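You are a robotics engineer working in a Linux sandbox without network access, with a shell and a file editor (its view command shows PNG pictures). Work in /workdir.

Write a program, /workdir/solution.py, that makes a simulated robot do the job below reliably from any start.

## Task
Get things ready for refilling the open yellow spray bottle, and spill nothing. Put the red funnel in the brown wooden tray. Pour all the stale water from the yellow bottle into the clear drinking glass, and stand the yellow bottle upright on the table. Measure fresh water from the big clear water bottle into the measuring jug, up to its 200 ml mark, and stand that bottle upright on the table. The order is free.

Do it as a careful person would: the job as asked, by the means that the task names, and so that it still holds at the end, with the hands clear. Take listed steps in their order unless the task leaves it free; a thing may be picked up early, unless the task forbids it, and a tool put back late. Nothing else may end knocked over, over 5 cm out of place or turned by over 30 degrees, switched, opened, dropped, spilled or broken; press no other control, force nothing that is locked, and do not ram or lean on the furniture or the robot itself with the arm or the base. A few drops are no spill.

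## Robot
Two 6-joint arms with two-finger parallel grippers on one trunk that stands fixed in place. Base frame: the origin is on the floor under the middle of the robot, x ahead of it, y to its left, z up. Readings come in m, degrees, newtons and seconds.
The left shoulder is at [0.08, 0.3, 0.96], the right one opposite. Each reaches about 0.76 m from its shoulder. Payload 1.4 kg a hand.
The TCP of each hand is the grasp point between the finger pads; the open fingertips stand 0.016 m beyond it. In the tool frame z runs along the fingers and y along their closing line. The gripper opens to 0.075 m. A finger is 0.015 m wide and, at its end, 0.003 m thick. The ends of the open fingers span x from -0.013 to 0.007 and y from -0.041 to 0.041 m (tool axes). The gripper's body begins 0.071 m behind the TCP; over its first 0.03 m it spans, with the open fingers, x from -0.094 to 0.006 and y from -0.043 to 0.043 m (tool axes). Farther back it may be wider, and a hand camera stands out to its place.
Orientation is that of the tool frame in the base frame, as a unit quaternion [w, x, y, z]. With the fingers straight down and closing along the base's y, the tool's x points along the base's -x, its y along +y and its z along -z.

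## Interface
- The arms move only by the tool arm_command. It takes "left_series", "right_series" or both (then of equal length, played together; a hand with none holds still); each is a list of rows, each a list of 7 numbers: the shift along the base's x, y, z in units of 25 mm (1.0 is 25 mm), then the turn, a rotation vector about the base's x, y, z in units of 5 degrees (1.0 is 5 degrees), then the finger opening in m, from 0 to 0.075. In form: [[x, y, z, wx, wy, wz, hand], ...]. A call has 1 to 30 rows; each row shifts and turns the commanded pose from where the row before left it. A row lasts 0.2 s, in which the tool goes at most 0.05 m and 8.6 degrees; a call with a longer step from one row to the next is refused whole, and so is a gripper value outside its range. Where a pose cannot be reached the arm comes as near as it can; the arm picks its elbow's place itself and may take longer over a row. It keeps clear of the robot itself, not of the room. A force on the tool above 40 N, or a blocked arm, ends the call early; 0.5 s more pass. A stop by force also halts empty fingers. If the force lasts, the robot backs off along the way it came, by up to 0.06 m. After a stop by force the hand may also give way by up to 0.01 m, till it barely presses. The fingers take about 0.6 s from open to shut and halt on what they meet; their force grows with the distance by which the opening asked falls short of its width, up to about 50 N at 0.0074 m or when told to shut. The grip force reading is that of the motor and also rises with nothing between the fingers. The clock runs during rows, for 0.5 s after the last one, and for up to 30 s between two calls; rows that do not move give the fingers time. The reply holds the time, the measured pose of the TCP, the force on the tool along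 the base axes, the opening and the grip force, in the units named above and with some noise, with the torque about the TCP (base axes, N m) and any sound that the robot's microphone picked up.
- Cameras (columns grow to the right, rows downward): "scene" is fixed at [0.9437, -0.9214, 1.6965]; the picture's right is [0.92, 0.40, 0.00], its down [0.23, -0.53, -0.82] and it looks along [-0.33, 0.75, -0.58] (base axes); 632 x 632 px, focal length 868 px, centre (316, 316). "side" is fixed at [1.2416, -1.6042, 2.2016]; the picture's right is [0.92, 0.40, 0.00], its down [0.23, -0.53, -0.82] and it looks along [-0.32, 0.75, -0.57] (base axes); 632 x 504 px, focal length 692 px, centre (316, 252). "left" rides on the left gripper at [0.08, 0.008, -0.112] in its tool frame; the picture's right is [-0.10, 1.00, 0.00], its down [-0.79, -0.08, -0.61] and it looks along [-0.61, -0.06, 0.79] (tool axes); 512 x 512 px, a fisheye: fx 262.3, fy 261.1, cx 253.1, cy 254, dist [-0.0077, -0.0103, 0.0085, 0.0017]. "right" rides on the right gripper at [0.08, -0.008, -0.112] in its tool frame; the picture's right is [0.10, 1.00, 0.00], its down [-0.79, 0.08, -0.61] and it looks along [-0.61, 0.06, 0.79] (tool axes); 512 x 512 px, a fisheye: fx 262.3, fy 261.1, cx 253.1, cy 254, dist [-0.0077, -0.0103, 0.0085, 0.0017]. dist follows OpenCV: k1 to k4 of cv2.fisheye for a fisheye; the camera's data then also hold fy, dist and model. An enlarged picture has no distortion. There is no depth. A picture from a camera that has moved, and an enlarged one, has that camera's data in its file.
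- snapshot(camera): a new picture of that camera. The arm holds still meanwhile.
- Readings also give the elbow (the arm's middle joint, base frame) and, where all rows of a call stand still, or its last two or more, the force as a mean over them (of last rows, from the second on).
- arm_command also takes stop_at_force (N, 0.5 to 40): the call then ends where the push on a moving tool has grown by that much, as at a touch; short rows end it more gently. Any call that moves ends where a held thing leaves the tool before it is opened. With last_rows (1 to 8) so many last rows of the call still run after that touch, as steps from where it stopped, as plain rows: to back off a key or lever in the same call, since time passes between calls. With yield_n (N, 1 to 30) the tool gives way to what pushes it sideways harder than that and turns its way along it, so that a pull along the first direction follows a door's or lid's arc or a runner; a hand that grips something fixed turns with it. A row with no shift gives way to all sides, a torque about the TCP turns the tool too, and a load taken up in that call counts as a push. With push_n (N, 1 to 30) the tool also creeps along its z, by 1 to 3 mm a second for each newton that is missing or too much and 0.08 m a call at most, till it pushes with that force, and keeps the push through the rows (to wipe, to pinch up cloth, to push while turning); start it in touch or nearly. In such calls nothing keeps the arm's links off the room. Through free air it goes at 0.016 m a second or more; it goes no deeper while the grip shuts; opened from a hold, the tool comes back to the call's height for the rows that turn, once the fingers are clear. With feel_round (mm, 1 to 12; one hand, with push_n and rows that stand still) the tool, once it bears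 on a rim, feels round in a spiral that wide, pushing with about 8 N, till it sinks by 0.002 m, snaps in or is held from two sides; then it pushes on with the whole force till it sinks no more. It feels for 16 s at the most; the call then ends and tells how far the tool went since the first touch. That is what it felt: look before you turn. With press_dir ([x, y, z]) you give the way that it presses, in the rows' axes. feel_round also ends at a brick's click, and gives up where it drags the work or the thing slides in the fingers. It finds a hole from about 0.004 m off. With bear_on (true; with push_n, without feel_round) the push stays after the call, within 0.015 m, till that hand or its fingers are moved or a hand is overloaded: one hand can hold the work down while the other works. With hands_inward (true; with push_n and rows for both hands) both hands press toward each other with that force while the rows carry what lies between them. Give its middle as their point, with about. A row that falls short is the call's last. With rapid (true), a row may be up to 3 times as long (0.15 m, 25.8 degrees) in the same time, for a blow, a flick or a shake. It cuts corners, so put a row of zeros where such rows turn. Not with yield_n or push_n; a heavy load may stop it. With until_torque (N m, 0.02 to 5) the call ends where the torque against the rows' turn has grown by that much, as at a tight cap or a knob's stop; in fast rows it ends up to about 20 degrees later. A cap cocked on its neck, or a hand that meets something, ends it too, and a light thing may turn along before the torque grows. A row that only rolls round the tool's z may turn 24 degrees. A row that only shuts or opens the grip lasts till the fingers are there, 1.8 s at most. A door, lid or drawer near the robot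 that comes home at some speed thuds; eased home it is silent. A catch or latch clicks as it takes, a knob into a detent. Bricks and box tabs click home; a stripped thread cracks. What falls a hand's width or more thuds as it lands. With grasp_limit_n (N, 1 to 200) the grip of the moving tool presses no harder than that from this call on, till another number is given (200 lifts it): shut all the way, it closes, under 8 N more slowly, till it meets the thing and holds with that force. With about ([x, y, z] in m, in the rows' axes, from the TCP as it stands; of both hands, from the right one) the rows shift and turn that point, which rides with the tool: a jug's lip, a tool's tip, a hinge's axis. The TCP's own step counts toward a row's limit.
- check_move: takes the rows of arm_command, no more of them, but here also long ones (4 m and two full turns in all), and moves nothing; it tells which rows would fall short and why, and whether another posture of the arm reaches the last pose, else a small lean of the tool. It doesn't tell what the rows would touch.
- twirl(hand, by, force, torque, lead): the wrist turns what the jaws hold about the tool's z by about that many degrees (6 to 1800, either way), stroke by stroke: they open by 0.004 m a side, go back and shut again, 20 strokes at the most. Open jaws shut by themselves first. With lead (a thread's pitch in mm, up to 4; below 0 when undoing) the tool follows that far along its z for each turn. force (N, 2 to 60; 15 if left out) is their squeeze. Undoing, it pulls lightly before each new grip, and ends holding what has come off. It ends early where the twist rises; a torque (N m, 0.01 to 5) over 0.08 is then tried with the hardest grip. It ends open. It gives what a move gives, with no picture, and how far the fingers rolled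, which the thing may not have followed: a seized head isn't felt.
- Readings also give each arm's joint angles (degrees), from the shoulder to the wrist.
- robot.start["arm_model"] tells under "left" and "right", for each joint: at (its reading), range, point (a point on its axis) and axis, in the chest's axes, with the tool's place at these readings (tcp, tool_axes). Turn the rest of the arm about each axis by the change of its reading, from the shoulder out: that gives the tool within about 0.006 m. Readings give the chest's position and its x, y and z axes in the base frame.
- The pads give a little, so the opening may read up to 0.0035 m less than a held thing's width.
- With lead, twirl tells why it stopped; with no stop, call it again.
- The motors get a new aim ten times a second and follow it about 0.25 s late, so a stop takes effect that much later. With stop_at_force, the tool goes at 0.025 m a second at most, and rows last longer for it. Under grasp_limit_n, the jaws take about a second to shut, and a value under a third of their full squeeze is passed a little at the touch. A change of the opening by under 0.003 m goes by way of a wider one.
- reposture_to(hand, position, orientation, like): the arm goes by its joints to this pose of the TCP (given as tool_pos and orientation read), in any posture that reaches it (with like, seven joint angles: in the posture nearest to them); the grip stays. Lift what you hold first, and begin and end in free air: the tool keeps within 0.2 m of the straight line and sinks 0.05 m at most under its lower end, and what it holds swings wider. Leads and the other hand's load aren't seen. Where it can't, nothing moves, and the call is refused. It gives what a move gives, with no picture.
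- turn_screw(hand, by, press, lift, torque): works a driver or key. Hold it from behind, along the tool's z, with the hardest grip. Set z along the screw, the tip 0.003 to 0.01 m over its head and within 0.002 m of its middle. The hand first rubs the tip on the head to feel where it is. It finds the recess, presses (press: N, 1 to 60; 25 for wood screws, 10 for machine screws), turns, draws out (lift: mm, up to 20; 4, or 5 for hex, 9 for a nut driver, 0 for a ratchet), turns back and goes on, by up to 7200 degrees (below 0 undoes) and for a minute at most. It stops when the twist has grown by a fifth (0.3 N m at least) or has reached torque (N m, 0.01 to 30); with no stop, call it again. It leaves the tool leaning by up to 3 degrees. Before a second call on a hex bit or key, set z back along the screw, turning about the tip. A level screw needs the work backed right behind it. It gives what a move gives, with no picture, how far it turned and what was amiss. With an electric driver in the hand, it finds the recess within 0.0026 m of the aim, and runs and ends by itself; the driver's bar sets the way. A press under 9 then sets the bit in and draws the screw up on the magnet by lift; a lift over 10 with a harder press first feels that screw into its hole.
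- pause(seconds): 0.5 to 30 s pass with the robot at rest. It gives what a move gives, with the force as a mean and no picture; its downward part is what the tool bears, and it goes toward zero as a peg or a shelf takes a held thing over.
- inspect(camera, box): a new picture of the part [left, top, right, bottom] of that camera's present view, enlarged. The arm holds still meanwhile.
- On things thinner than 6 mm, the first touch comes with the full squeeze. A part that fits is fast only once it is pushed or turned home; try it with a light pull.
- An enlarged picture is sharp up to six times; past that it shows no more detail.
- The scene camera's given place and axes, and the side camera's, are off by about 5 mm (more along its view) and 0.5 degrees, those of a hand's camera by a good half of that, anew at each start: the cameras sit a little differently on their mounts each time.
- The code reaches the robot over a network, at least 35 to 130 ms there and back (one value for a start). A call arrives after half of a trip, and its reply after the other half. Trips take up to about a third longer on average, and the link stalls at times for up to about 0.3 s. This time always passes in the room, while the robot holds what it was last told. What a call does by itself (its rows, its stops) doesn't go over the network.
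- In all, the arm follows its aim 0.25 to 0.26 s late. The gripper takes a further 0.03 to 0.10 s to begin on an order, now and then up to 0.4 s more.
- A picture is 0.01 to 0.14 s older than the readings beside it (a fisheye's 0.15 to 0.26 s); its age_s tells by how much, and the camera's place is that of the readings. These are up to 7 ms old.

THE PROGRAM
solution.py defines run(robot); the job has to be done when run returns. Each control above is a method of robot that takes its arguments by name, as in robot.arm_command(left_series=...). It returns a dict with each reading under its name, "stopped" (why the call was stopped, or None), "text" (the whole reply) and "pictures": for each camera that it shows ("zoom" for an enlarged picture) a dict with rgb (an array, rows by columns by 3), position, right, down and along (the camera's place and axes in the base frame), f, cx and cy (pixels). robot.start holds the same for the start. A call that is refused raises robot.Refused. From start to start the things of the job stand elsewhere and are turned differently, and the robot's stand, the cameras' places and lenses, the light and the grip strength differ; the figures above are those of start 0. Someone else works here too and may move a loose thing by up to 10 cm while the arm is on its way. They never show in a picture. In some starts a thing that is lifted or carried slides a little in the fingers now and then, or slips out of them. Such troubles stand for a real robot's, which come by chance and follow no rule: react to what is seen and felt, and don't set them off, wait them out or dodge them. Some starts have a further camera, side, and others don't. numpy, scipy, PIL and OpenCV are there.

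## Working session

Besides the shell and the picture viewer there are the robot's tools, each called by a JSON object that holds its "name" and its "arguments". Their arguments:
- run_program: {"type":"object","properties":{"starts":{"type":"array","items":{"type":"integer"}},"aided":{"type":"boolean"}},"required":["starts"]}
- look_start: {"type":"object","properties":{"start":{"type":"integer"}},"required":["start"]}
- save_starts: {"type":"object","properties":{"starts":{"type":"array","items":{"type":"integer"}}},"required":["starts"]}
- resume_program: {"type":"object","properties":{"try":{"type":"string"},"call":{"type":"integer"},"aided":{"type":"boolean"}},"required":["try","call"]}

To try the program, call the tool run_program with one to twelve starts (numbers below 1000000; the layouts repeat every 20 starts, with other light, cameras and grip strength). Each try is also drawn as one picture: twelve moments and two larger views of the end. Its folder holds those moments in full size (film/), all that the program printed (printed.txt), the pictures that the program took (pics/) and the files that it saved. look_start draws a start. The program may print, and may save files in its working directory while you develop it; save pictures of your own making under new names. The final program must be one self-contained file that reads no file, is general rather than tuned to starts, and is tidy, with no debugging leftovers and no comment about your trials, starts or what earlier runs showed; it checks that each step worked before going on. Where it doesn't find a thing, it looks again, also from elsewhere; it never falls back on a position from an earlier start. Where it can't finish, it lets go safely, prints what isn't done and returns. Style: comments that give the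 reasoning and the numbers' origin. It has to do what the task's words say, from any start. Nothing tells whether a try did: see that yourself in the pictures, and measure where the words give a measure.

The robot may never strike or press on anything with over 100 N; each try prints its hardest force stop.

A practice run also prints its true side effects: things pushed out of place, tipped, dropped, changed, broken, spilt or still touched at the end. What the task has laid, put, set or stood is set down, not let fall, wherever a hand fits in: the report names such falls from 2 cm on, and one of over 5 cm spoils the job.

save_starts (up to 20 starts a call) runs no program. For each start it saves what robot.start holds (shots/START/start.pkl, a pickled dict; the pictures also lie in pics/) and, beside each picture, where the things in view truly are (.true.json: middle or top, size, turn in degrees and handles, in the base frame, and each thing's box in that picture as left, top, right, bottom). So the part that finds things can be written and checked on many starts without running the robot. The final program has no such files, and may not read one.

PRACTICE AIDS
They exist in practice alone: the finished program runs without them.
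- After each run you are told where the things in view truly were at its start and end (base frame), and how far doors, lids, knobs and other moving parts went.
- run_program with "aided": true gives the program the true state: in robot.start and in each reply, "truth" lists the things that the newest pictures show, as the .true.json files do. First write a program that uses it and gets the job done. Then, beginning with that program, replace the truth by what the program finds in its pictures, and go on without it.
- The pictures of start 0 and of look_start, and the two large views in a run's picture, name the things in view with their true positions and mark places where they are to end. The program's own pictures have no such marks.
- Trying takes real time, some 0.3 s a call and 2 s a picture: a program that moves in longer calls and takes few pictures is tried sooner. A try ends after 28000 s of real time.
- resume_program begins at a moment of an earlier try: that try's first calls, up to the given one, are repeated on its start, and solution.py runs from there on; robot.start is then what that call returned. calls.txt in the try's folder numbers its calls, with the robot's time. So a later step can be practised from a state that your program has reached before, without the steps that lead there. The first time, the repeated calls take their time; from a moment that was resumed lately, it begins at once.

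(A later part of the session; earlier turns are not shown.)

```bash
cd /workdir; cat src/p6_eyes.py
```

```text
# ---------------------------------------------------------------------------
# Finding the things, and keeping track of them and of the hands.
# ---------------------------------------------------------------------------

BEAM = Thing("beam", (0, 0, 0))
LOOSE = ("funnel", "yellow bottle", "big bottle", "jug", "glass", "tray")
WORKSPACE = (0.55, 0.03, TABLE), (0.37, 0.55)  # middle and half size of what the arms can reach
NOTHING = np.zeros((0, 3)), np.zeros(0)
CAMERA_SLACK = [0.004] * 3 + [0.005] * 3  # of the room's cameras, from the task's figures
# Beliefs: an outline laid at random meets edges along a fifth to two fifths of its length.
SURE, LIKELY, ABSENT = 0.6, 0.48, 0.36


def standing_slack(thing, shift):
    """A thing on the table may shift and, where that shows, turn."""
    return [shift, shift, 0, 0, 0, 10 * shift * (thing.name in ("tray", "jug"))]


def coloured(views, thing):
    """How much of the funnel's inside looks red, or of the yellow bottle's yellow; None for other things."""
    if thing.name not in ("funnel", "yellow bottle"):
        return None
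    heights = np.linspace(0.005, 0.03, 6) if thing.name == "funnel" else np.linspace(0.03, 0.12, 8)
    points = thing.carry((UP * heights[:, None] + heading(rad([0, 90, 180, 270]))[:, None] * 0.012).reshape(-1, 3))
    total = count = 0
    for view in views:
        _, yellowness, redness = view.sample(points[None])[0].T
        good = (redness - 0.4) / 0.3 if thing.name == "funnel" else (yellowness - 3 * redness - 0.3) / 0.35
        seen = view.sees(points)
        total, count = total + np.clip(good, 0, 1) @ seen, count + seen.sum()
    return total / (count + 2)


def belief(views, thing):
    """How sure it is that the thing is in this pose (0 to 1), and how much of it the best view shows."""
    rating, share = agreement(views, thing)
    colour = coloured(views, thing)
    return (rating if colour is None else (rating + colour) / 2), share


def confirmed(views, thing):
    """Whether any view shows the thing plainly in this pose."""
    return any(sure > SURE and share > 0.35 for sure, share in (belief([view], thing) for view in views))


def turn_jug(views, jug):
    """Turn the jug to where its spout and handle fit best."""
    options = [Thing("jug", jug.p, about(2, yaw)) for yaw in rad(np.arange(0, 360, 10))]
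    return max(options, key=lambda option: agreement(views, option, 0.0015)[0])


class Eyes:
    def __init__(self, robot, arms, room):
        self.robot, self.arms, self.room = robot, arms, room
        self.fixed = {name: camera_pose(picture) for name, picture in robot.start["pictures"].items() if name not in SIGN}

    def screens(self, camera):
        """The arms' spheres, without those round a hand camera's own eye."""
        parts = []
        for side, arm in self.arms.items():
            centres, radii = arm.balls()
            k = np.r_[0:CAMERA.start, FINGERS] if side == camera else np.r_[0:FINGERS.stop]
            parts.append((centres[k], radii[k]))
        return joined(parts)

    def look(self, name):
        picture = self.robot.snapshot(camera=name)["pictures"][name]
        if name in self.fixed:
            return View(name, picture, self.fixed[name], self.screens(name))
        arm = self.arms[name]
        view = View(name, picture, arm.tool @ arm.mount, self.screens(name))
        self.locate_hand(arm, view)
        return view

    def enlarge(self, view, centre, half):
        """A new, enlarged picture of a place that the view shows, from the same camera."""
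        square = np.array(list(itertools.product((-half, half), (-half, half), [0]))) @ view.camera.R.T
        corners, size = view.project(centre + square), view.channels.shape[1::-1]
        box = np.r_[np.maximum(corners.min(0), 0), np.minimum(corners.max(0), size)]
        picture = self.robot.inspect(camera=view.name, box=box.round().astype(int).tolist())["pictures"]["zoom"]
        return View(view.name, picture, view.camera, self.screens(view.name))

    def close_ups(self, views, thing):
        """Enlarged pictures of a thing from those of the room's cameras that see it."""
        middle, half = thing.p + thing.R[:, 2] * thing.shape.height / 2, max(0.55 * thing.shape.height, 0.11)
        return [self.enlarge(view, middle, half) for view in views
                if view.name in self.fixed and thing.name != "tray" and view.sees(middle)]

    def locate_hand(self, arm, view):
        """Find the hand's true pose from its camera's picture of the known things.

        The farther the arm has gone since this was last done, the more its offset may have changed.
        """
        things = [BEAM, *self.room.things.values()]
        pairs, expected = [(view, thing) for thing in things], Pose(view.camera.p, view.camera.R)
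        way = np.inf if arm.sighted is None else travel(arm.read, arm.sighted)
        doubt = np.interp(way, (0.003, 0.03, 0.4), (0.3, 1, 2.3))
        slack = {view.camera: [0.005 * doubt] * 3 + [0.02 * doubt] * 3}
        rng, trials = np.random.default_rng(0), []
        for k in range(1 + int(3 * doubt)):
            view.camera.put(expected.shifted(rng.normal(size=3) * 0.004 * doubt * (k > 1)))
            if k > 0:
                aim(view, things, 0.05 * doubt, rolls=np.array([-1, 0, 1]) * 0.02 * doubt)
            fit(pairs, slack, 0.01 * min(doubt, 1))
            trials.append((sum(np.prod(view.agreement(thing)) for thing in things), view.camera.p, view.camera.R))
        view.camera.put(Pose(*max(trials, key=lambda trial: trial[0])[1:]))
        fit(pairs, slack, 0.003)
        offset = solve(arm.side, view.camera @ arm.mount.inv()) - arm.read
        plain = any(rating > LIKELY and share > 0.25 for rating, share in map(view.agreement, things))
        if plain and np.abs(offset).max() < rad(10):
            arm.offset, arm.sighted = offset, arm.read
        else:
            view.camera.put(expected)

    def locate_load(self, arm, views):
        """Find how the held thing lies in the fingers; it may have slid down in them."""
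        expected, options = arm.load.at(arm.tool @ arm.load), []
        for slid in (0, 0.012, 0.025, 0.04, 0.055):
            held = expected.at(expected.shifted(-UP * slid))
            fit([(view, held) for view in views], {held: [0.005] * 3 + [0.05] * 3}, 0.01)
            options.append((belief(views, held)[0] - 0.05 * (slid > 0), held))
        sure, held = max(options, key=lambda option: option[0])
        if sure > ABSENT:
            arm.load = held.at(arm.tool.inv() @ held)
        return sure

    def search(self, views, name, centre, half):
        """The best pose of a thing within a rectangle, with its belief."""
        best, best_belief = None, 0
        others = [thing for thing in self.room.things.values() if thing.name not in (name, "tray")]
        for thing in candidates(views, name, centre, half, 5):
            if name == "jug":
                thing = turn_jug(views, thing)
            fit([(view, thing) for view in views], {thing: standing_slack(thing, 0.01)}, 0.008)
            taken = name != "tray" and any(norm((other.p - thing.p)[:2]) < 0.06 for other in others)
            sure, share = belief(views, thing)
            if not taken and share > 0.25 and sure > best_belief:
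                best, best_belief = thing, sure
        return best, best_belief

    def enter(self, views, thing):
        """Take a thing that was just found into the room, as exactly as close-ups tell."""
        views = views + self.close_ups(views, thing)
        if thing.name == "jug":
            thing = turn_jug(views, thing)
        fit([(view, thing) for view in views], {thing: standing_slack(thing, 0.005)}, 0.004)
        self.room.things[thing.name] = thing

    def review(self, *cameras):
        """Check that the things stand where they did, through these cameras and as many more as it takes."""
        views = [self.look(name) for name in cameras]
        spare = [name for name in [*self.fixed, *SIGN] if name not in cameras]
        doubtful = [thing for name, thing in self.room.things.items() if name not in self.room.missing]
        while True:
            doubtful = [thing for thing in doubtful if not confirmed(views, thing)]
            if not doubtful or not spare:
                break
            views.append(self.look(spare.pop(0)))
        news = []
        for thing in doubtful:
            old, share = belief(views, thing)
            found, sure = self.search(views, thing.name, thing.p, (0.13, 0.13))
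            if sure > max(LIKELY, old + 0.1) and norm(found.p - thing.p) > 0.006:
                self.enter(views, found)
                news.append(f"the {thing.name} has been moved by {100 * norm(found.p - thing.p):.0f} cm")
            elif old < ABSENT and share > 0.5:
                self.room.missing.add(thing.name)
                news.append(f"the {thing.name} is gone from its place")
        if news:
            raise Moved(" and ".join(news))
        return views

    def survey(self):
        """Calibrate the cameras and find the things; both arms are parked."""
        views = [self.look(name) for name in self.fixed]
        for view in views:
            aim(view, [BEAM], 0.02)
            fit([(view, BEAM)], {view.camera: CAMERA_SLACK}, 0.005)
        for name in LOOSE:
            found, sure = self.search(views, name, *WORKSPACE)
            if sure > LIKELY:
                self.room.things[name] = found
        things = list(self.room.things.values())
        pairs = [(view, thing) for view in views for thing in [BEAM, *things]]
        pairs += [(closer, thing) for thing in things for closer in self.close_ups(views, thing)]
        if "jug" in self.room.things:
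            jug = self.room.things["jug"]
            jug.put(turn_jug([view for view, thing in pairs if thing is jug], jug))
        fit(pairs, {**{view.camera: CAMERA_SLACK for view in views},
                    **{thing: standing_slack(thing, 0.005) for thing in things}}, 0.004)
        for arm in self.arms.values():
            view = self.look(arm.side)
            own = View(arm.side, view.lens, arm.mount, NOTHING)
            fit([(own, Thing("fingers", (0, 0, 0)))], {arm.mount: [0.003] * 6}, 0.005)
            self.locate_hand(arm, view)
            views.append(view)
        for thing in things:  # what the other cameras don't bear out was a mistake
            if belief(views, thing)[0] < LIKELY:
                del self.room.things[thing.name]
        self.room.missing = set(LOOSE) - set(self.room.things)
        return views

    def seek(self, views):
        """Search the whole table for the things that are missing."""
        for name in sorted(self.room.missing, key=LOOSE.index):
            found, sure = self.search(views, name, *WORKSPACE)
            if sure > LIKELY:
                self.enter(views, found)
                self.room.missing.remove(name)

    def map_table(self, views):
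        """Mark the wall, and as clutter the patches that differ in hue from the table in every view."""
        tray = self.room.things["tray"]
        back = tray.R[:, 1] * np.sign(tray.R[0, 1])
        self.room.wall = back, back @ tray.p + 0.19
        cells = np.dstack([*(MAP_CORNER[:, None, None] + (np.indices(MAP_SIZE) + 0.5) * CELL), np.full(MAP_SIZE, TABLE + 0.01)])
        centres, radii = joined([thing.balls() for thing in self.room.things.values() if thing is not tray])
        bare = from_box((cells - tray.p) @ tray.R, (0, 0, 0), (0.16, 0.11, 1)) > 0.06
        odd, shown = bare.copy(), np.zeros(MAP_SIZE, int)
        for view in views:
            seen = bare & view.sees(cells) & in_sight(view.camera.p, cells, centres, radii + 0.02)
            near = seen & (norm(cells - tray.p + 0.25 * back, axis=-1) < 0.3)
            if near.any():
                hue = view.sample(cells)[..., 1:]
                odd &= ~seen | (norm(hue - np.median(hue[near], 0), axis=-1) > 0.22)
                shown += seen
        odd = cv2.morphologyEx(np.uint8(odd & (shown > 0)), cv2.MORPH_OPEN, np.ones((3, 3)))
        _, patches, stats, _ = cv2.connectedComponentsWithStats(odd)
        clutter = (patches > 0) & (stats[patches, cv2.CC_STAT_AREA] < 400)  # a larger patch is the floor
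        self.room.open_table = np.minimum(cv2.distanceTransform(np.uint8(~clutter), cv2.DIST_L2, 5) * CELL, 1)
```

```bash
cd /workdir; cat src/p7_gauge.py src/p8_job.py
```

```text
# ---------------------------------------------------------------------------
# Reading a level: the waterline is a circle on the inner wall, at the same height all round.
# ---------------------------------------------------------------------------

WALL = 0.0024  # thickness of the jug's and the glass's walls, and of the jug's floor
MARK = 0.0294  # height of the jug's 200 ml mark
# The levels that are tried; lower down, the ring of the foot gets in the way.
LEVELS = {"jug": np.arange(0.012, 0.055, 0.0002), "glass": np.arange(0.016, 0.07, 0.0002)}


def millilitres(level):
    return 1e6 * np.pi * (SHAPES["jug"].radius((level + WALL) / 2) - WALL) ** 2 * (level - WALL)


def waterline(vessel, eye, levels):
    """Points on the inner wall at each level: the side nearer the eye, then the far side."""
    toward = np.arctan2(*(eye - vessel.p)[1::-1])
    spokes, levels = heading(toward + rad(np.r_[-64:65:2, 116:245:2])), np.reshape(levels, (-1, 1, 1))
    return vessel.p + spokes * (vessel.shape.radius(levels) - WALL) + UP * levels, spokes


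def outlook(eye, vessel, screens):
    """How well a level can be read from there: the share in sight, less from steep above."""
    dip = np.arcsin(unit(eye - vessel.p)[2])
    return in_sight(eye, waterline(vessel, eye, MARK)[0][0], *screens).mean() * np.interp(dip, rad([45, 72]), (1, 0))


def hindrances(room, vessel, arms):
    """The spheres that may hide the vessel: those of these arms and of the other things."""
    return joined([*arms, *(thing.balls() for thing in room.things.values() if thing.name not in (vessel.name, "tray"))])


def watch_posts(room, watcher, vessel, pouring):
    """Postures from which the idle hand sees the vessel while the other pours, best first."""
    azimuth, dip, away, roll = combinations(AZIMUTHS[::2], rad([28, 36, 44]), (0.3, 0.38, 0.46), rad([-50, 0, 50]))
    R = pointing(azimuth, dip + rad(6)) @ about(2, roll)
    eyes = vessel.p + UP * MARK - pointing(azimuth, dip)[..., 2] * away[:, None]
    q = np.vstack([watcher.posture, solve(watcher.side, Pose(eyes - R @ watcher.mount.p, R))])
    room = room.copy()
    room.arms = {OTHER[watcher.side]: joined(pouring)}
    q = q[(room.gap(watcher.side, q) > 0.045) & (leeway(q) > rad(6)) | (np.arange(len(q)) == 0)]
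    screens, value = hindrances(room, vessel, pouring[-2:]), []
    for posture in q:
        camera = forward(watcher.side, posture) @ watcher.mount
        centres, radii = body(watcher.side, posture)
        own = centres[np.r_[0:CAMERA.start, FINGERS]], radii[np.r_[0:CAMERA.start, FINGERS]]
        framed = unit(vessel.p - camera.p) @ camera.R[:, 2] > 0.6
        value.append(framed * outlook(camera.p, vessel, joined([screens, own])) - 0.5 * travel(posture, watcher.posture))
    return q[np.argsort(value)[::-1]]


class Gauge:
    """Reads the level in a vessel through the cameras that see it best; none of them may move."""

    def __init__(self, eyes, views, vessel, pouring, empty):
        self.eyes, self.vessel, self.levels = eyes, vessel, LEVELS[vessel.name]
        self.screens = hindrances(eyes.room, vessel, [pouring])
        rated = [(outlook(view.camera.p, vessel, joined([view.screens, self.screens])), view)
                 for view in views if view.frames(vessel.p)]
        rated.sort(key=lambda pair: -pair[0])
        self.views = [view for rating, view in rated if rating > 0.2]
        if not self.views:
            raise Trouble(f"no camera sees into the {vessel.name}")
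        # Whatever looks like a waterline in the empty vessel is none.
        self.blanks = [np.maximum(self.evidence(view), 0) if empty else 0 for view in self.views]

    def evidence(self, view):
        """For each level, how clearly a new picture shows a waterline there; chance gives about 1.

        Above the line the picture is yellower; it is darker on the near wall and brighter on the far one.
        """
        vessel = self.vessel
        closer = self.eyes.enlarge(view, vessel.p + UP * 0.45 * vessel.shape.height, 0.7 * vessel.shape.height)
        closer.camera = Pose(view.camera.p, view.camera.R)
        fit([(closer, vessel)], {closer.camera: [0.003] * 3 + [0.01] * 3}, 0.004)
        if closer.agreement(vessel)[0] < ABSENT / 2:
            raise Moved(f"the {vessel.name} is gone from under the bottle")
        points, spokes = waterline(vessel, closer.camera.p, self.levels)
        across = facing(points, np.cross(UP, spokes), closer.camera.p, UP) * max(0.0007, 1.5 * closer.pixel(vessel.p))
        brighter, yellower, redder = np.moveaxis(closer.sample(points + across) - closer.sample(points - across), -1, 0)
        votes = np.tanh((np.repeat([-1, 1], len(spokes) // 2) * brighter + yellower) / 0.05)
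        seen = closer.sees(points[len(points) // 2]) & in_sight(closer.camera.p, points[len(points) // 2], *self.screens)
        return (votes * seen * (np.abs(redder) < 0.1)).sum(1) / np.sqrt(seen.sum() + 1)  # the scale is printed in red

    def read(self, cameras=4):
        """The level, or None if no waterline shows."""
        used = [self.evidence(view) - blank for view, blank in zip(self.views[:cameras], self.blanks)]
        total = np.sum(used, 0) / np.sqrt(len(used))
        best = total.argmax()
        weight = np.maximum(total - 0.6 * total[best], 0) * (np.abs(self.levels - self.levels[best]) < 0.003)
        return weight @ self.levels / weight.sum() if total[best] > 2.3 else None


# ---------------------------------------------------------------------------
# The job.
# ---------------------------------------------------------------------------

TASKS = {
    "funnel": "putting the funnel in the tray",
    "yellow bottle": "emptying the yellow bottle into the glass and standing it up",
    "big bottle": "measuring 200 ml into the jug and standing the big bottle up",
}
LEG = 0.22  # of a way, after which the things are looked at again
WANTED = millilitres(MARK)
# The big bottle is a third full: its water reaches the lip when it lies about level. From there each degree
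# lets out 55 ml (its 27 by 7.5 cm surface, tipped about the lip), and the rest drains in about 5.5 s.
BRINK, ML_PER_DEGREE, DRAIN = rad(86), 55, 5.5
REACTION = 1.6  # s: a picture's age, half the time to the next one, tipping back, and the water's fall


class Job:
    def __init__(self, robot):
        self.robot = robot
        self.arms = {side: Arm(robot, side) for side in SIGN}
        self.room = Room()
        self.eyes = Eyes(robot, self.arms, self.room)
        self.homes = {}  # where each thing was picked up
        self.wetted, self.poured = set(), set()  # the bottles whose pouring has begun, and is complete

    # Getting about

    def rise(self, arm):
        """Go straight up out of the things, leaning the hand only as far as its wrist asks."""
        tool, leans = arm.tool, rad(np.arange(60))
        turns = turn(np.cross(heading(arm.posture[0]), UP) * leans[:, None]) @ tool.R
        path = []
        for z in np.arange(tool.p[2] + 0.02, 1.16, 0.02):
            options = solve(arm.side, Pose(np.tile([*tool.p[:2], z], (len(leans), 1)), turns))
            path.append(options[np.argmax(options[:, 3] < rad(82))])
        if path:
            arm.play(np.array(path))

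    def way(self, arm, goal):
        self.room.arms = {side: each.balls() for side, each in self.arms.items()}
        pour = POURS.get(arm.load and arm.load.name)
        most_tilt = max(pour.tilts[0], arm.held.tilt()) + rad(4) if pour else np.pi
        return route(self.room, arm.side, arm.posture, goal, max(arm.width, arm.opening), arm.load, most_tilt)

    def go(self, arm, *goals):
        """Travel to the first of these postures to which a way is free; returns its number.

        The things are looked at after each leg, and the hand's true pose is found before the last one.
        """
        for number, goal in enumerate(goals):
            path = self.way(arm, goal)
            if path is not None:
                break
        else:
            raise Trouble(f"no free way for the {arm.side} arm")
        stops = [q for a, b in zip(path, path[1:]) for q in np.linspace(a, b, int(travel(a, b) / LEG) + 2)[1:]]
        before = ([path[0]] + stops)[-2]
        tight = self.room.gap(arm.side, goal, arm.width, arm.load) < 0.05
        if tight and travel(before, goal) > 0.1:
            stops.insert(-1, goal + (before - goal) * 0.06 / travel(before, goal))
        arm.trim = arm.trim / 2
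        for q in stops[:-1]:
            arm.step(q, pace=1 if arm.load is None else 0.7)
            self.eyes.review(*[arm.side] * bool(tight and q is stops[-2]))
        arm.step(goal, pace=0.7)
        return number

    def park(self, arm):
        if travel(arm.posture, PARK[arm.side]) > 0.08:
            self.go(arm, PARK[arm.side])

    def persist(self, action, *args):
        """Do something, and plan it anew whenever a thing turns out to have been moved."""
        for _ in range(5):
            try:
                return action(*args)
            except Moved as news:
                print(f"Planning anew: {news}.")
                self.find_missing()
        raise Trouble("the things do not stay in place")

    def find_missing(self):
        """Look for things that are not where they were, also with a free hand from other places."""
        lookouts = [(arm, PARK[side] + rad(change) * [SIGN[side], 1, 1, 1, SIGN[side], SIGN[side]])
                    for change in ([0] * 6, [-40, 10, -10, 5, 0, -45], [25, 15, -20, 5, -5, -45])
                    for side, arm in self.arms.items() if arm.load is None]
        for arm, posture in lookouts:
            if not self.room.missing:
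                return
            for q in (self.way(arm, posture) or [])[1:]:
                arm.glide(q, pace=0.7, rest=1)
            self.eyes.seek([self.eyes.look(name) for name in [*self.eyes.fixed, *SIGN]])

    # Taking and putting down

    def take(self, name):
        """Pick a thing up in a way that suits its use; returns the arm."""
        if self.room.missing & {name, POURS[name].into if name in POURS else "tray"}:
            raise Trouble("not all that it takes was found")
        ways = plans(self.room, name)
        if not ways:
            raise Trouble(f"neither arm can take and use the {name}")
        ways = [plan for plan in ways if plan.side == ways[0].side][:4]
        arm, grip = self.arms[ways[0].side], GRIPS[name]
        self.park(self.arms[OTHER[arm.side]])
        arm.opening = grip.opening
        plan = ways[self.go(arm, *(plan.q[3] for plan in ways))]
        thing = self.room.things[name]
        stand = Pose(thing.p, about(2, plan.azimuth))
        goal = stand @ plan.load.inv()
        way = way_in(name, goal) * grip.standoff
        try:
            for share in (1, 0.5, 0):
                self.sight(arm, thing)
                if share < 1:
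                    arm.settle(arm.reach(goal.shifted(-way * (share + 0.5))), 0.003)
                arm.slide(goal.shifted(-way * share))
            self.sight(arm, thing)
            arm.settle(arm.reach(goal), 0.002)
            arm.grip(0)
            if abs(arm.width - grip.width) > 0.009:
                raise Trouble(f"the fingers did not close on the {name}")
        except Trouble:
            arm.grip(grip.opening)
            arm.slide(goal.shifted(-way))
            raise
        arm.load, self.homes[name] = thing.at(arm.tool.inv() @ stand), stand
        del self.room.things[name]
        arm.slide(goal.shifted(UP * grip.rise))
        return arm

    def sight(self, arm, thing):
        """Find the hand's true pose, and make sure that the thing before it has stayed in place."""
        if not confirmed([self.eyes.look(arm.side)], thing):
            self.eyes.review()

    def inspect_load(self, arm):
        """Look over the things, the hand and what it holds with every camera; returns the views."""
        views = self.eyes.review(*self.eyes.fixed, *SIGN)
        self.eyes.locate_load(arm, views + self.eyes.close_ups(views, arm.held))
        return views

    def put(self, arm):
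        """Set the held thing down where it belongs, let go and draw the hand back."""
        name, grip = arm.load.name, GRIPS[arm.load.name]
        self.park(self.arms[OTHER[arm.side]])
        self.room.arms = {side: each.balls() for side, each in self.arms.items()}
        ways = (tray_places if name == "funnel" else table_places)(self.room, arm.side, arm.load, self.homes[name])
        ways = sorted(ways, key=lambda way: 0.15 * travel(arm.posture, way.q[-1]) - way.value)[:4]
        place = ways[self.go(arm, *(way.q[-1] for way in ways))].pose
        self.inspect_load(arm)
        goal = place @ arm.load.inv()
        arm.slide(goal.shifted(UP * 0.02))
        arm.lower(goal)
        thing, arm.load = arm.held, None
        self.room.things[name] = thing = thing.at(Pose([*thing.p[:2], place.p[2] - thing.shape.r.max() * np.sin(place.tilt())]))
        arm.grip(grip.opening)
        goal = goal.shifted((thing.p - place.p) * [1, 1, 0])
        self.eyes.look(arm.side)
        arm.settle(arm.reach(goal), 0.003)
        arm.slide(goal.shifted(-way_in(name, goal) * grip.standoff))
        views = [self.eyes.look(camera) for camera in [arm.side, *self.eyes.fixed]]
        fit([(view, thing) for view in views], {thing: standing_slack(thing, 0.01)}, 0.012)

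    # Pouring

    def pour(self, arm):
        """Bring the bottle over its vessel with the other hand watching, pour, and tip it back."""
        name, watcher = arm.load.name, self.arms[OTHER[arm.side]]
        pour = POURS[name]
        vessel = self.room.things[pour.into]
        self.park(watcher)
        self.room.arms = {watcher.side: watcher.balls()}
        ways = sorted(pours(self.room, arm.side, arm.load), key=lambda way: 0.15 * travel(arm.posture, way.q[0]) - way.value)[:4]
        way = ways[self.go(arm, *(way.q[0] for way in ways))]

        def lean(tilt):
            return arm.reach(pour_path(arm.load, vessel, *way.style, np.array([tilt])))[0]

        self.inspect_load(arm)
        pouring = [body(arm.side, q, arm.width, arm.load) for q in way.q]
        self.go(watcher, *watch_posts(self.room, watcher, vessel, pouring)[:4])
        try:
            for tilt in np.linspace(pour.tilts[0], BRINK - rad(3), 4):
                arm.step(lean(tilt), 0.4)
            views = [view for view in self.inspect_load(arm) if view.name != arm.side]
            if not confirmed(views + self.eyes.close_ups(views, vessel), vessel) and belief(views, vessel)[0] < LIKELY:
                raise Trouble(f"the {vessel.name} can't be seen under the bottle")
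            arm.settle(lean(BRINK - rad(2)), 0.003)
            gauge = Gauge(self.eyes, views, vessel, pouring[-2], name not in self.wetted)
            self.wetted.add(name)
            (self.empty if name == "yellow bottle" else self.measure)(arm, lean, gauge)
            self.poured.add(name)
        finally:
            for tilt in pour.tilts[::-1]:
                if arm.load is not None and tilt < arm.held.tilt() - rad(3):
                    arm.glide(lean(tilt), 0.7)

    def empty(self, arm, lean, gauge):
        """Tip the bottle slowly till its shoulder slopes down, and wait till the glass fills no more."""
        most = POURS[arm.load.name].tilts[-1]
        for tilt in np.linspace(rad(91), most, 10):
            arm.step(lean(tilt), 0.2)
        level = None
        for _ in range(4):
            self.robot.pause(seconds=2)
            before, level = level, gauge.read(2)
            if None not in (before, level) and abs(level - before) < 0.001 and arm.held.tilt() > most - rad(6):
                return
        raise Trouble("the water was not seen to come to rest in the glass")

    def measure(self, arm, lean, gauge):
        """Pour up to the mark. Waves blur the level, so it is read again at rest, and topped up if low."""
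        tilt = BRINK
        for _ in range(5):
            tilt = self.trickle(arm, lean, gauge, tilt) - rad(1)
            arm.glide(lean(tilt - rad(7)))
            self.robot.pause(seconds=3)
            level = gauge.read()
            if level is None:
                raise Trouble("no water is seen in the jug")
            self.amount = millilitres(level)
            if self.amount > WANTED - 6:
                return
        raise Trouble("the water in the jug stays under the mark")

    def trickle(self, arm, lean, gauge, tilt):
        """Tip the bottle bit by bit, so that the stream thins out as the water nears the mark."""
        readings, misses = [], 0
        while tilt < POURS[arm.load.name].tilts[-1] and misses < 3:
            arm.glide(lean(tilt), 0.5, rest=1 if readings else 4)
            level = gauge.read(2)
            if level is None:
                misses += bool(readings)
                tilt += rad(0.4) * (not readings)
                continue
            readings, misses = readings[-3:] + [(arm.time, millilitres(level))], 0
            times, amounts = np.array(readings).T
            flow, amount = np.polyfit(times - arm.time, amounts, 1) if len(readings) > 2 else (0, amounts[-1])
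            if amount + flow * REACTION > WANTED:
                break
            lacking = WANTED + 10 - amount - max(flow, 0) * DRAIN
            tilt += rad(np.clip(0.4 * lacking / ML_PER_DEGREE, 0, 0.3))
        return tilt

    # The whole

    def prepare(self):
        for arm in self.arms.values():
            self.rise(arm)
        for side, arm in self.arms.items():
            arm.glide(PARK[side], rest=2)
        views = self.eyes.survey()
        self.eyes.seek(views)
        self.find_missing()
        if "tray" in self.room.things:
            self.eyes.map_table(views)

    def done(self, name):
        thing, tray = self.room.things.get(name), self.room.things.get("tray")
        if thing is None or name in self.room.missing:
            return False
        if name in POURS:
            return name in self.poured
        return tray is not None and (np.abs((thing.p - tray.p) @ tray.R)[:2] < TRAY_INSIDE - 0.025).all()

    def do(self, name):
        arm = self.persist(self.take, name)
        self.persist(self.inspect_load, arm)
        if name in POURS:
            self.persist(self.pour, arm)
        self.persist(self.put, arm)

    def clear_hands(self):
        """Set down whatever is held, and park both arms."""
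        for arm in self.arms.values():
            if arm.load is not None:
                self.persist(self.put, arm)
        for arm in self.arms.values():
            self.persist(self.park, arm)
        self.find_missing()
        self.persist(self.eyes.review)

    def attempt(self, action, *args):
        try:
            action(*args)
        except (Trouble, self.robot.Refused) as trouble:
            print(f"Trouble: {trouble}.")
            if isinstance(trouble, Dropped):
                thing = trouble.thing
                self.room.things[thing.name] = thing.at(Pose([*thing.p[:2], TABLE]))
                self.room.missing.add(thing.name)
                trouble.arm.grip(OPEN)
            return False
        return True


def run(robot):
    job = Job(robot)
    job.attempt(job.prepare)
    for _ in range(3):
        for name in TASKS:
            if not job.done(name) and not job.attempt(job.do, name):
                job.attempt(job.clear_hands)
        job.attempt(job.clear_hands)
        if all(map(job.done, TASKS)):
            break
    for name, task in TASKS.items():
        print(f"{'Done' if job.done(name) else 'Not done'}: {task}.")
```

```bash
cd /workdir; cat dev/rec.py dev/rl.py dev/om3.py dev/om4.py dev/mkstate.py
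```

```text
# ---- development harness: records every call ----
import pickle, time as _time, traceback as _tb
np.set_printoptions(precision=1, suppress=True, linewidth=250)
class Rec:
    def __init__(s, robot):
        s.robot, s.start, s.Refused, s.n, s.tag, s.t, s.job = robot, robot.start, robot.Refused, -1, '', 0, None
        s.truth, s.f, s.logf = {}, open('rec.pkl', 'wb'), open('log.txt', 'w')
        s.keep('start', {}, robot.start)
    def log(s, *a): print(s.n, '%.0fs' % s.t, *a, file=s.logf, flush=True)
    def keep(s, name, kw, r):
        r2 = dict(r); r2['pictures'] = {k: dict(p, rgb=cv2.imencode('.png', p['rgb'], [cv2.IMWRITE_PNG_COMPRESSION, 1])[1]) for k, p in r.get('pictures', {}).items()}
        s.n += 1; s.t = r.get('time', s.t); s.last = r
        pickle.dump(dict(name=name, kw=kw, reply=r2, tag=s.tag, state=s.job and s.state()), s.f); s.f.flush()
        s.truth.update({t['name']: t for t in r.get('truth', [])})
        if r.get('stopped'): s.log('STOPPED', r['stopped'])
        for k in r:
            if 'sound' in k or 'heard' in k: s.log('SOUND', k, r[k])
    def state(s):
        j = s.job
        return dict(arms={h: dict(read=a.read, offset=a.offset, trim=a.trim, told=a.told, width=a.width, opening=a.opening, mount=(a.mount.p, a.mount.R), load=a.load and (a.load.name, a.load.p, a.load.R)) for h, a in j.arms.items()},
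                    things={n: (t.p, t.R) for n, t in j.room.things.items() if t is not None}, fixed={n: (c.p, c.R) for n, c in j.eyes.fixed.items()},
                    homes={n: (t.p, t.R) for n, t in j.homes.items()}, wetted=sorted(j.wetted), poured=sorted(j.poured), missing=sorted(j.room.missing))
    def __getattr__(s, name):
        def call(**kw):
            r = getattr(s.robot, name)(**kw); s.keep(name, kw, r); return r
        return call
TRUE = {'funnel': 'funnel', 'yellow bottle': 'yellow spray bottle', 'glass': 'tumbler', 'jug': 'measuring jug', 'big bottle': 'big water bottle', 'tray': 'tray'}
def true_pose(R, name):
    t = R.truth.get(TRUE[name])
    if t is None: return None
    c = np.array(t.get('centre', t.get('top'))); M = about(2, rad(t['yaw']))
    return Pose(np.array([c[0], c[1], t.get('foot_top_z', [.75])[0]]) - M[:, 0] * {'jug': .0135, 'funnel': .0055}.get(name, 0), M)
def instrument(R):
    def wrap(cls, name, before=None, after=None):
        f = getattr(cls, name)
        def g(self, *a, **k):
            b = before(self, *a) if before else None
            try: r = f(self, *a, **k)
            except Trouble as e:
                if not hasattr(e, 'seen'): e.seen = 1; R.log('!!', name, e)
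                raise
            if after: after(self, r, b, *a)
            return r
        setattr(cls, name, g)
    def stage(name):
        def b(self, *a):
            x = a[0] if a else ''; R.tag = name + ' ' + (x if isinstance(x, str) else (x.side[0] + ' ' + (x.load.name[:3] if x.load else ''))); R.log('==', R.tag, 'wall %.0f' % (_time.time() - T0))
        return b
    def errs(self, *a): R.log('   err', {n[:3]: ((t.p - true_pose(R, n).p) * 1000).round(0).astype(int).tolist() for n, t in self.room.things.items() if true_pose(R, n)}, self.room.missing or '')
    init = Job.__init__
    def init2(self, robot): init(self, robot); R.job = self
    Job.__init__ = init2
    wrap(Job, 'prepare', stage('prepare'), errs); wrap(Job, 'put', stage('put'), errs)
    wrap(Job, 'take', stage('take'), lambda s, arm, b, n: R.log('   taken', arm.side, arm.width))
    for n in ('pour', 'clear_hands', 'empty', 'trickle'): wrap(Job, n, stage(n))
    wrap(Job, 'measure', None, lambda s, *a: R.log('   amount %.0f' % s.amount))
    wrap(Job, 'way', None, lambda s, p, b, arm, goal: R.log('   way', arm.side[0], p and len(p), 'goal', deg(goal).round().astype(int), 'gap %.0f' % (1000 * s.room.gap(arm.side, goal, arm.width, arm.load))))
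    def hand(s, r, b, arm, view):
        d = b[0].inv() @ arm.tool
        if b[1] is None or travel(b[1], arm.read) > .003 or norm(d.p) > .003:
            R.log('     hand', arm.side[0], 'ok' if arm.sighted is arm.read else 'NO', 'off', deg(arm.offset), 'd %.1f %.1f' % (norm(d.p) * 1000, deg(norm(rotvec(d.R)))), ' '.join('%s%.2f/%.1f' % (t.name[:1], *view.agreement(t)) for t in s.room.things.values() if view.agreement(t)[1] > .2))
    wrap(Eyes, 'locate_hand', lambda s, arm, v: (arm.tool, arm.sighted), hand)
    wrap(Eyes, 'locate_load', lambda s, arm, v: arm.held, lambda s, r, b, arm, v: R.log('     load %.2f' % r, 'd', (arm.held.p + arm.held.R[:, 2] * GRIPS[b.name].height - b.p - b.R[:, 2] * GRIPS[b.name].height) * 1000, 'tilt %.1f > %.1f' % (deg(b.tilt()), deg(arm.held.tilt())), 'w', arm.width))
    wrap(Eyes, 'search', None, lambda s, r, b, views, name, c, h: R.log('     search', name[:3], len(views), 'old %.2f/%.1f' % belief(views, s.room.things[name]) if name in s.room.things else '', 'new %.2f' % r[1], r[0] and ((r[0].p - c) * 1000).round()))
    wrap(Eyes, 'review')
    wrap(Arm, 'lower', None, lambda s, r, b, goal: R.log('     lowered: foot %.1f' % ((s.held.p[2] - TABLE) * 1000), 'tilt %.1f' % deg(s.held.tilt())))
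    wrap(Gauge, '__init__', None, lambda s, *a: R.log('   gauge', [v.name for v in s.views]))
    def rd(s, r, b, *a):
        arm = next((x for x in R.job.arms.values() if x.load), None)
        R.log('     level', r and '%.1f mm %.0f ml' % (r * 1000, millilitres(r)), 'tilt %.1f' % deg(arm.held.tilt()) if arm else '')
    wrap(Gauge, 'read', None, rd)
_run, T0 = run, _time.time()
def run(robot):
    R = Rec(robot); instrument(R)
    try: (exp if 'exp' in globals() else _run)(R)
    except Exception: _tb.print_exc()
    R.log('end', 'wall %.0f' % (_time.time() - T0), 'cpu %.0f' % _time.process_time())
from lib import *
def load(run):
    f=glob.glob(f'/workdir/runs/{run}*/rec.pkl')[0]; o=open(f,'rb'); L=[]
    while True:
        try: x=pickle.load(o)
        except EOFError: return L
        if isinstance(x,list): return x
        L.append(x)
def pic(e,k=None):
    P=e['reply']['pictures']; p=P[k] if k else next(iter(P.values())); return dict(p,rgb=cv2.imdecode(p['rgb'],cv2.IMREAD_COLOR))
def label(im,t):
    im=np.ascontiguousarray(im); cv2.putText(im,str(t),(4,18),0,.6,(0,0,0),3); cv2.putText(im,str(t),(4,18),0,.6,(255,255,0),1); return im
def show(L,idx,n,size=400,name='a.png',gain=1.):
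    ims=[]
    for i in idx:
        im=pic(L[i])['rgb']; c=L[i]['kw'].get('camera')
        if c in SIGN: im=im[::-1,::-1]
        im=np.clip(im*gain,0,255).astype(np.uint8)
        ims.append(label(cv2.resize(im,(size,size*im.shape[0]//im.shape[1]),interpolation=cv2.INTER_AREA),'%d %s %s'%(i,c,L[i]['tag'])))
    save(name,grid(ims,n))
def pics(L,lo=1,hi=None,cam=None,name=None): return [i for i in range(lo,min(hi or len(L),len(L))) if L[i]['reply']['pictures'] and (cam is None or L[i]['kw'].get('camera') in cam) and (name is None or L[i]['name']==name)]
def view_of(L,i,fresh=True):
    e=L[i]; st=e['state']; c=e['kw']['camera']
    def q(h): a=st['arms'][h]; return np.array(a['read'])+a['offset']
    cam=Pose(*st['fixed'][c]) if c in st['fixed'] else forward(c,q(c))@Pose(*st['arms'][c]['mount'])
    C=[];R=[]
    for h,a in st['arms'].items():
        cc,rr=body(h,q(h),a['width'],a['load'] and Thing(*a['load']))
        k=np.r_[0:CAMERA.start,FINGERS] if h==c else np.r_[0:len(rr)]
        C.append(cc[k]);R.append(rr[k])
    return View(c,pic(e),cam,(np.vstack(C),np.concatenate(R)))
def things_of(L,i): return {n:Thing(n,*v) for n,v in L[i]['state']['things'].items()}
def times(run,L):
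    T=[float(l.split()[1]) for l in open(glob.glob(f'/workdir/runs/{run}*/calls.txt')[0])]; return [0]+T[-(len(L)-1):]
# well-fitted hand camera poses of aided runs -> /workdir/dev/sight_RUN.pkl
from rl import *
import sys
for run in sys.argv[1:]:
    L=load(run); TT={t['name']:t for t in L[0]['reply']['truth']}; out=[]; lastq={}; rng=np.random.default_rng(0); prev={}; dirn={h:np.zeros(6) for h in SIGN}; pq={h:read_joints(L[0]['reply'],h) for h in SIGN}
    for i,e in enumerate(L):
        TT.update({t['name']:t for t in e['reply'].get('truth',[])})
        for h in SIGN:
            if h+'_joint angles' in e['reply']:
                q=read_joints(e['reply'],h); dirn[h]=np.clip(dirn[h]+(q-pq[h])/rad(.5),-1,1); pq[h]=q
            if h not in e['reply']['pictures'] or e['name']=='inspect': continue
            st=L[min(max(i+1,25),len(L)-1)]['state']; a=st['arms'][h]; m=Pose(*a['mount']); q=pq[h]; ld=e['state']['arms'][h]['load'] if i else None
            if h in lastq and travel(lastq[h],q)<.02: continue
            held=[x['load'][0] for x in e['state']['arms'].values() if x['load']] if i else []
            things=[BEAM]+[t for n,t in true_things(TT).items() if n not in held]
            C=[];R=[]
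            for g in SIGN:
                cc,rr=body(g,pq[g]+(st['arms'][g]['offset'] if i else 0),e['state']['arms'][g]['width'] if i else .075); k=np.r_[0:CAMERA.start,FINGERS] if g==h else np.r_[0:len(rr)]; C.append(cc[k]);R.append(rr[k])
            v=View(h,pic(e,h),forward(h,q)@m,(np.vstack(C),np.concatenate(R))); pairs=[(v,t) for t in things]; best=None
            starts=[forward(h,q+a['offset'])@m,forward(h,q)@m]+([forward(h,q)@prev[h]@m] if h in prev else [])
            for k in range(7):
                v.camera.put(starts[k%len(starts)].shifted(rng.normal(size=3)*.007*(k>2)))
                if k>0: aim(v,things,.12,rolls=np.linspace(-.06,.06,3))
                for r in (.012,.005): H=fit(pairs,{v.camera:[.02]*3+[.06]*3},r)
                s=sum(np.prod(v.agreement(t)) for t in things)
                if best is None or s>best[0]: best=s,v.camera.p,v.camera.R,H
            lastq[h]=q
            if best[0]>1.1: prev[h]=forward(h,q).inv()@Pose(*best[1:3])@m.inv()
            out.append(dict(i=i,side=h,q=q,score=best[0],p=best[1],R=best[2],H=best[3],load=ld and ld[0],mp=m.p,mR=m.R,dirn=dirn[h].copy()))
    pickle.dump(out,open(f'sight_{run}.pkl','wb')); print(run,len(out),sum(o['score']>1.1 for o in out))
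from rl import *
from scipy.optimize import minimize
import sys
np.set_printoptions(precision=1,suppress=True,linewidth=200)
MASS={'funnel':.02,'yellow bottle':.08,'big bottle':.4,None:0}
def frames(h,q):
    up,fo,wr,ya,to=links(h,q)
    pts=[BASE[h],up.p,fo.p,wr.p,ya.p,ya.p]; Rs=[about(2,q[0]),up.R,fo.R,wr.R,ya.R,to.R]; ax=[2,1,1,1,0,2]
    ms=[(1.2,(up.p+fo.p)/2,2),(1.0,(fo.p+wr.p)/2,3),(.4,ya.p,4),(.9,to.p+to.R@[-.035,0,-.11],6)]
    return pts,Rs,ax,to,ms
def feats(o):
    h,q=o['side'],o['q']; pts,Rs,ax,to,ms=frames(h,q); cam=to@Pose(o['mp'],o['mR']); p=cam.p
    rot=lambda a,c:np.r_[np.cross(a,p-c),a]; tr=lambda a:np.r_[a,0,0,0]
    A=[R[:,k] for R,k in zip(Rs,ax)]; Jq=np.array([rot(a,c) for a,c in zip(A,pts)]).T
    tau=np.array([sum(m*np.cross(c-pts[j],-9.8*UP)@A[j] for m,c,n in ms if j<n) for j in range(6)])
    tl=np.array([MASS[o['load']]*np.cross(to.p-pts[j],-9.8*UP)@A[j] for j in range(6)])
    G={'off_big':Jq[:,:3],'off_wr':Jq[:,3:],'grav':Jq*(tau+tl)/[5,5,5,1,1,1],'load':Jq*tl,'gain':Jq*(q-rad([0,26,93,0,0,0])),'h1':np.hstack([Jq*np.sin(q),Jq*np.cos(q)]),'h2':np.hstack([Jq*np.sin(2*q),Jq*np.cos(2*q)]),
       'twist':np.array([rot(R[:,(k+d)%3],c) for R,k,c in zip(Rs,ax,pts) for d in (1,2)]).T,'len':np.array([tr(R[:,k]) for R in Rs for k in range(3)]).T,
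       'toolr':np.array([rot(to.R[:,k],to.p) for k in range(3)]).T,'toolp':np.array([tr(to.R[:,k]) for k in range(3)]).T,
       'baser':np.array([rot(np.eye(3)[k],BASE[h]) for k in range(3)]).T,'basep':np.array([tr(np.eye(3)[k]) for k in range(3)]).T,
       'worldr':np.array([rot(np.eye(3)[k],to.p) for k in range(3)]).T,'dirn':Jq*o['dirn'],'sgn':Jq*np.tanh((tau+tl)/.15)}
    y=np.r_[o['p']-cam.p,rotvec(o['R']@cam.R.T)]
    return G,y,Jq
sets=[]
for f in sorted(glob.glob('sight_*.pkl')):
    O=pickle.load(open(f,'rb'))
    for h in SIGN:
        S=[o for o in O if o['side']==h and o['score']>1.1 and not('010_start0' in f and h=='left' and 40<o['i']<70)]
        if len(S)>3: sets.append((f,h,S,[feats(o) for o in S]))
names=list(sets[0][3][0][0]); LEN={'len','toolp','basep'}
def build(F,S):
    X={n:np.vstack([f[0][n] for f in F]) for n in names}; y=np.concatenate([f[1] for f in F])
    Hi=block_diag(*[np.linalg.inv(o['H']+np.diag([1e2]*3+[1]*3)) for o in S]); return {n:x@x.T for n,x in X.items()},y,Hi,X
B=[build(F,S) for f,h,S,F in sets]
def cov(x,K,Hi):
    s=np.exp(x); n=len(Hi)//6
    return sum(K[g]*(v*(.001 if g in LEN else rad(1)))**2 for g,v in zip(names,s))+Hi*s[-3]**2+np.diag(np.tile([s[-2]*.001]*3+[rad(s[-1])]*3,n)**2)
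def nll(x):
    t=0
    for K,y,Hi,_ in B:
        Lc=np.linalg.cholesky(cov(x,K,Hi)); z=np.linalg.solve(Lc,y); t+=np.log(np.diag(Lc)).sum()+2.5*np.log1p(z**2/4).sum()
    return t
if __name__=='__main__':
    r=minimize(nll,np.r_[np.zeros(len(names))-.5,1,0,-1.5],method='L-BFGS-B',bounds=[(-5,3)]*(len(names)+3),options=dict(maxiter=40)); print(r.fun,{n:round(float(v),2) for n,v in zip(names+['k','fp','fr'],np.exp(r.x))})
    for (f,h,S,F),(K,y,Hi,X) in zip(sets,B):
        w=np.linalg.solve(cov(r.x,K,Hi),y); print(f[6:-4],h,len(S),*['\n    %s %s'%(g,X[g].T@w*(v*(.001 if g in LEN else rad(1)))**2/(.001 if g in LEN else rad(1))) for g,v in zip(names,np.exp(r.x)) if v>(1.5 if g in LEN else .4)])
# mkstate.py RUN CALL: writes state.py with the job's state at that call
import sys; from rl import *
L=load(sys.argv[1]); k=int(sys.argv[2])
def lit(x):
    if isinstance(x,np.ndarray): return x.tolist()
    if isinstance(x,dict): return {a:lit(b) for a,b in x.items() if a not in('rgb','truth','text')}
    if isinstance(x,(list,tuple)): return [lit(a) for a in x]
    if isinstance(x,np.generic): return x.item()
    return x
st=L[min(k+1,len(L)-1)]['state']
open('state.py','w').write('STATE=%r\nSTART0=%r\n'%(lit(st),lit(load(sys.argv[3] if len(sys.argv)>3 else sys.argv[1])[0]['reply']))+'''
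def restore(R):
    now=R.start; R.start=dict(START0); j=R.job=Job(R); A=np.array
    for h,a in j.arms.items():
        s=STATE['arms'][h]; a.note(now); a.offset,a.trim,a.told=A(s['offset']),A(s['trim']),A(s['told']); a.mount=Pose(*s['mount'])
        if s['load']: a.load=Thing(*s['load']); a.opening=0
    j.room.things={n:Thing(n,*v) for n,v in STATE['things'].items()}
    for n,v in STATE['fixed'].items(): j.eyes.fixed[n].put(Pose(*v))
    tray=j.room.things['tray']; back=tray.R[:,1]*np.sign(tray.R[0,1]); j.room.wall=back,back@tray.p+.19
    return j
''')
print(k,L[k]['name'],L[k]['reply']['time'],list(L[k]['reply'].keys()))
```

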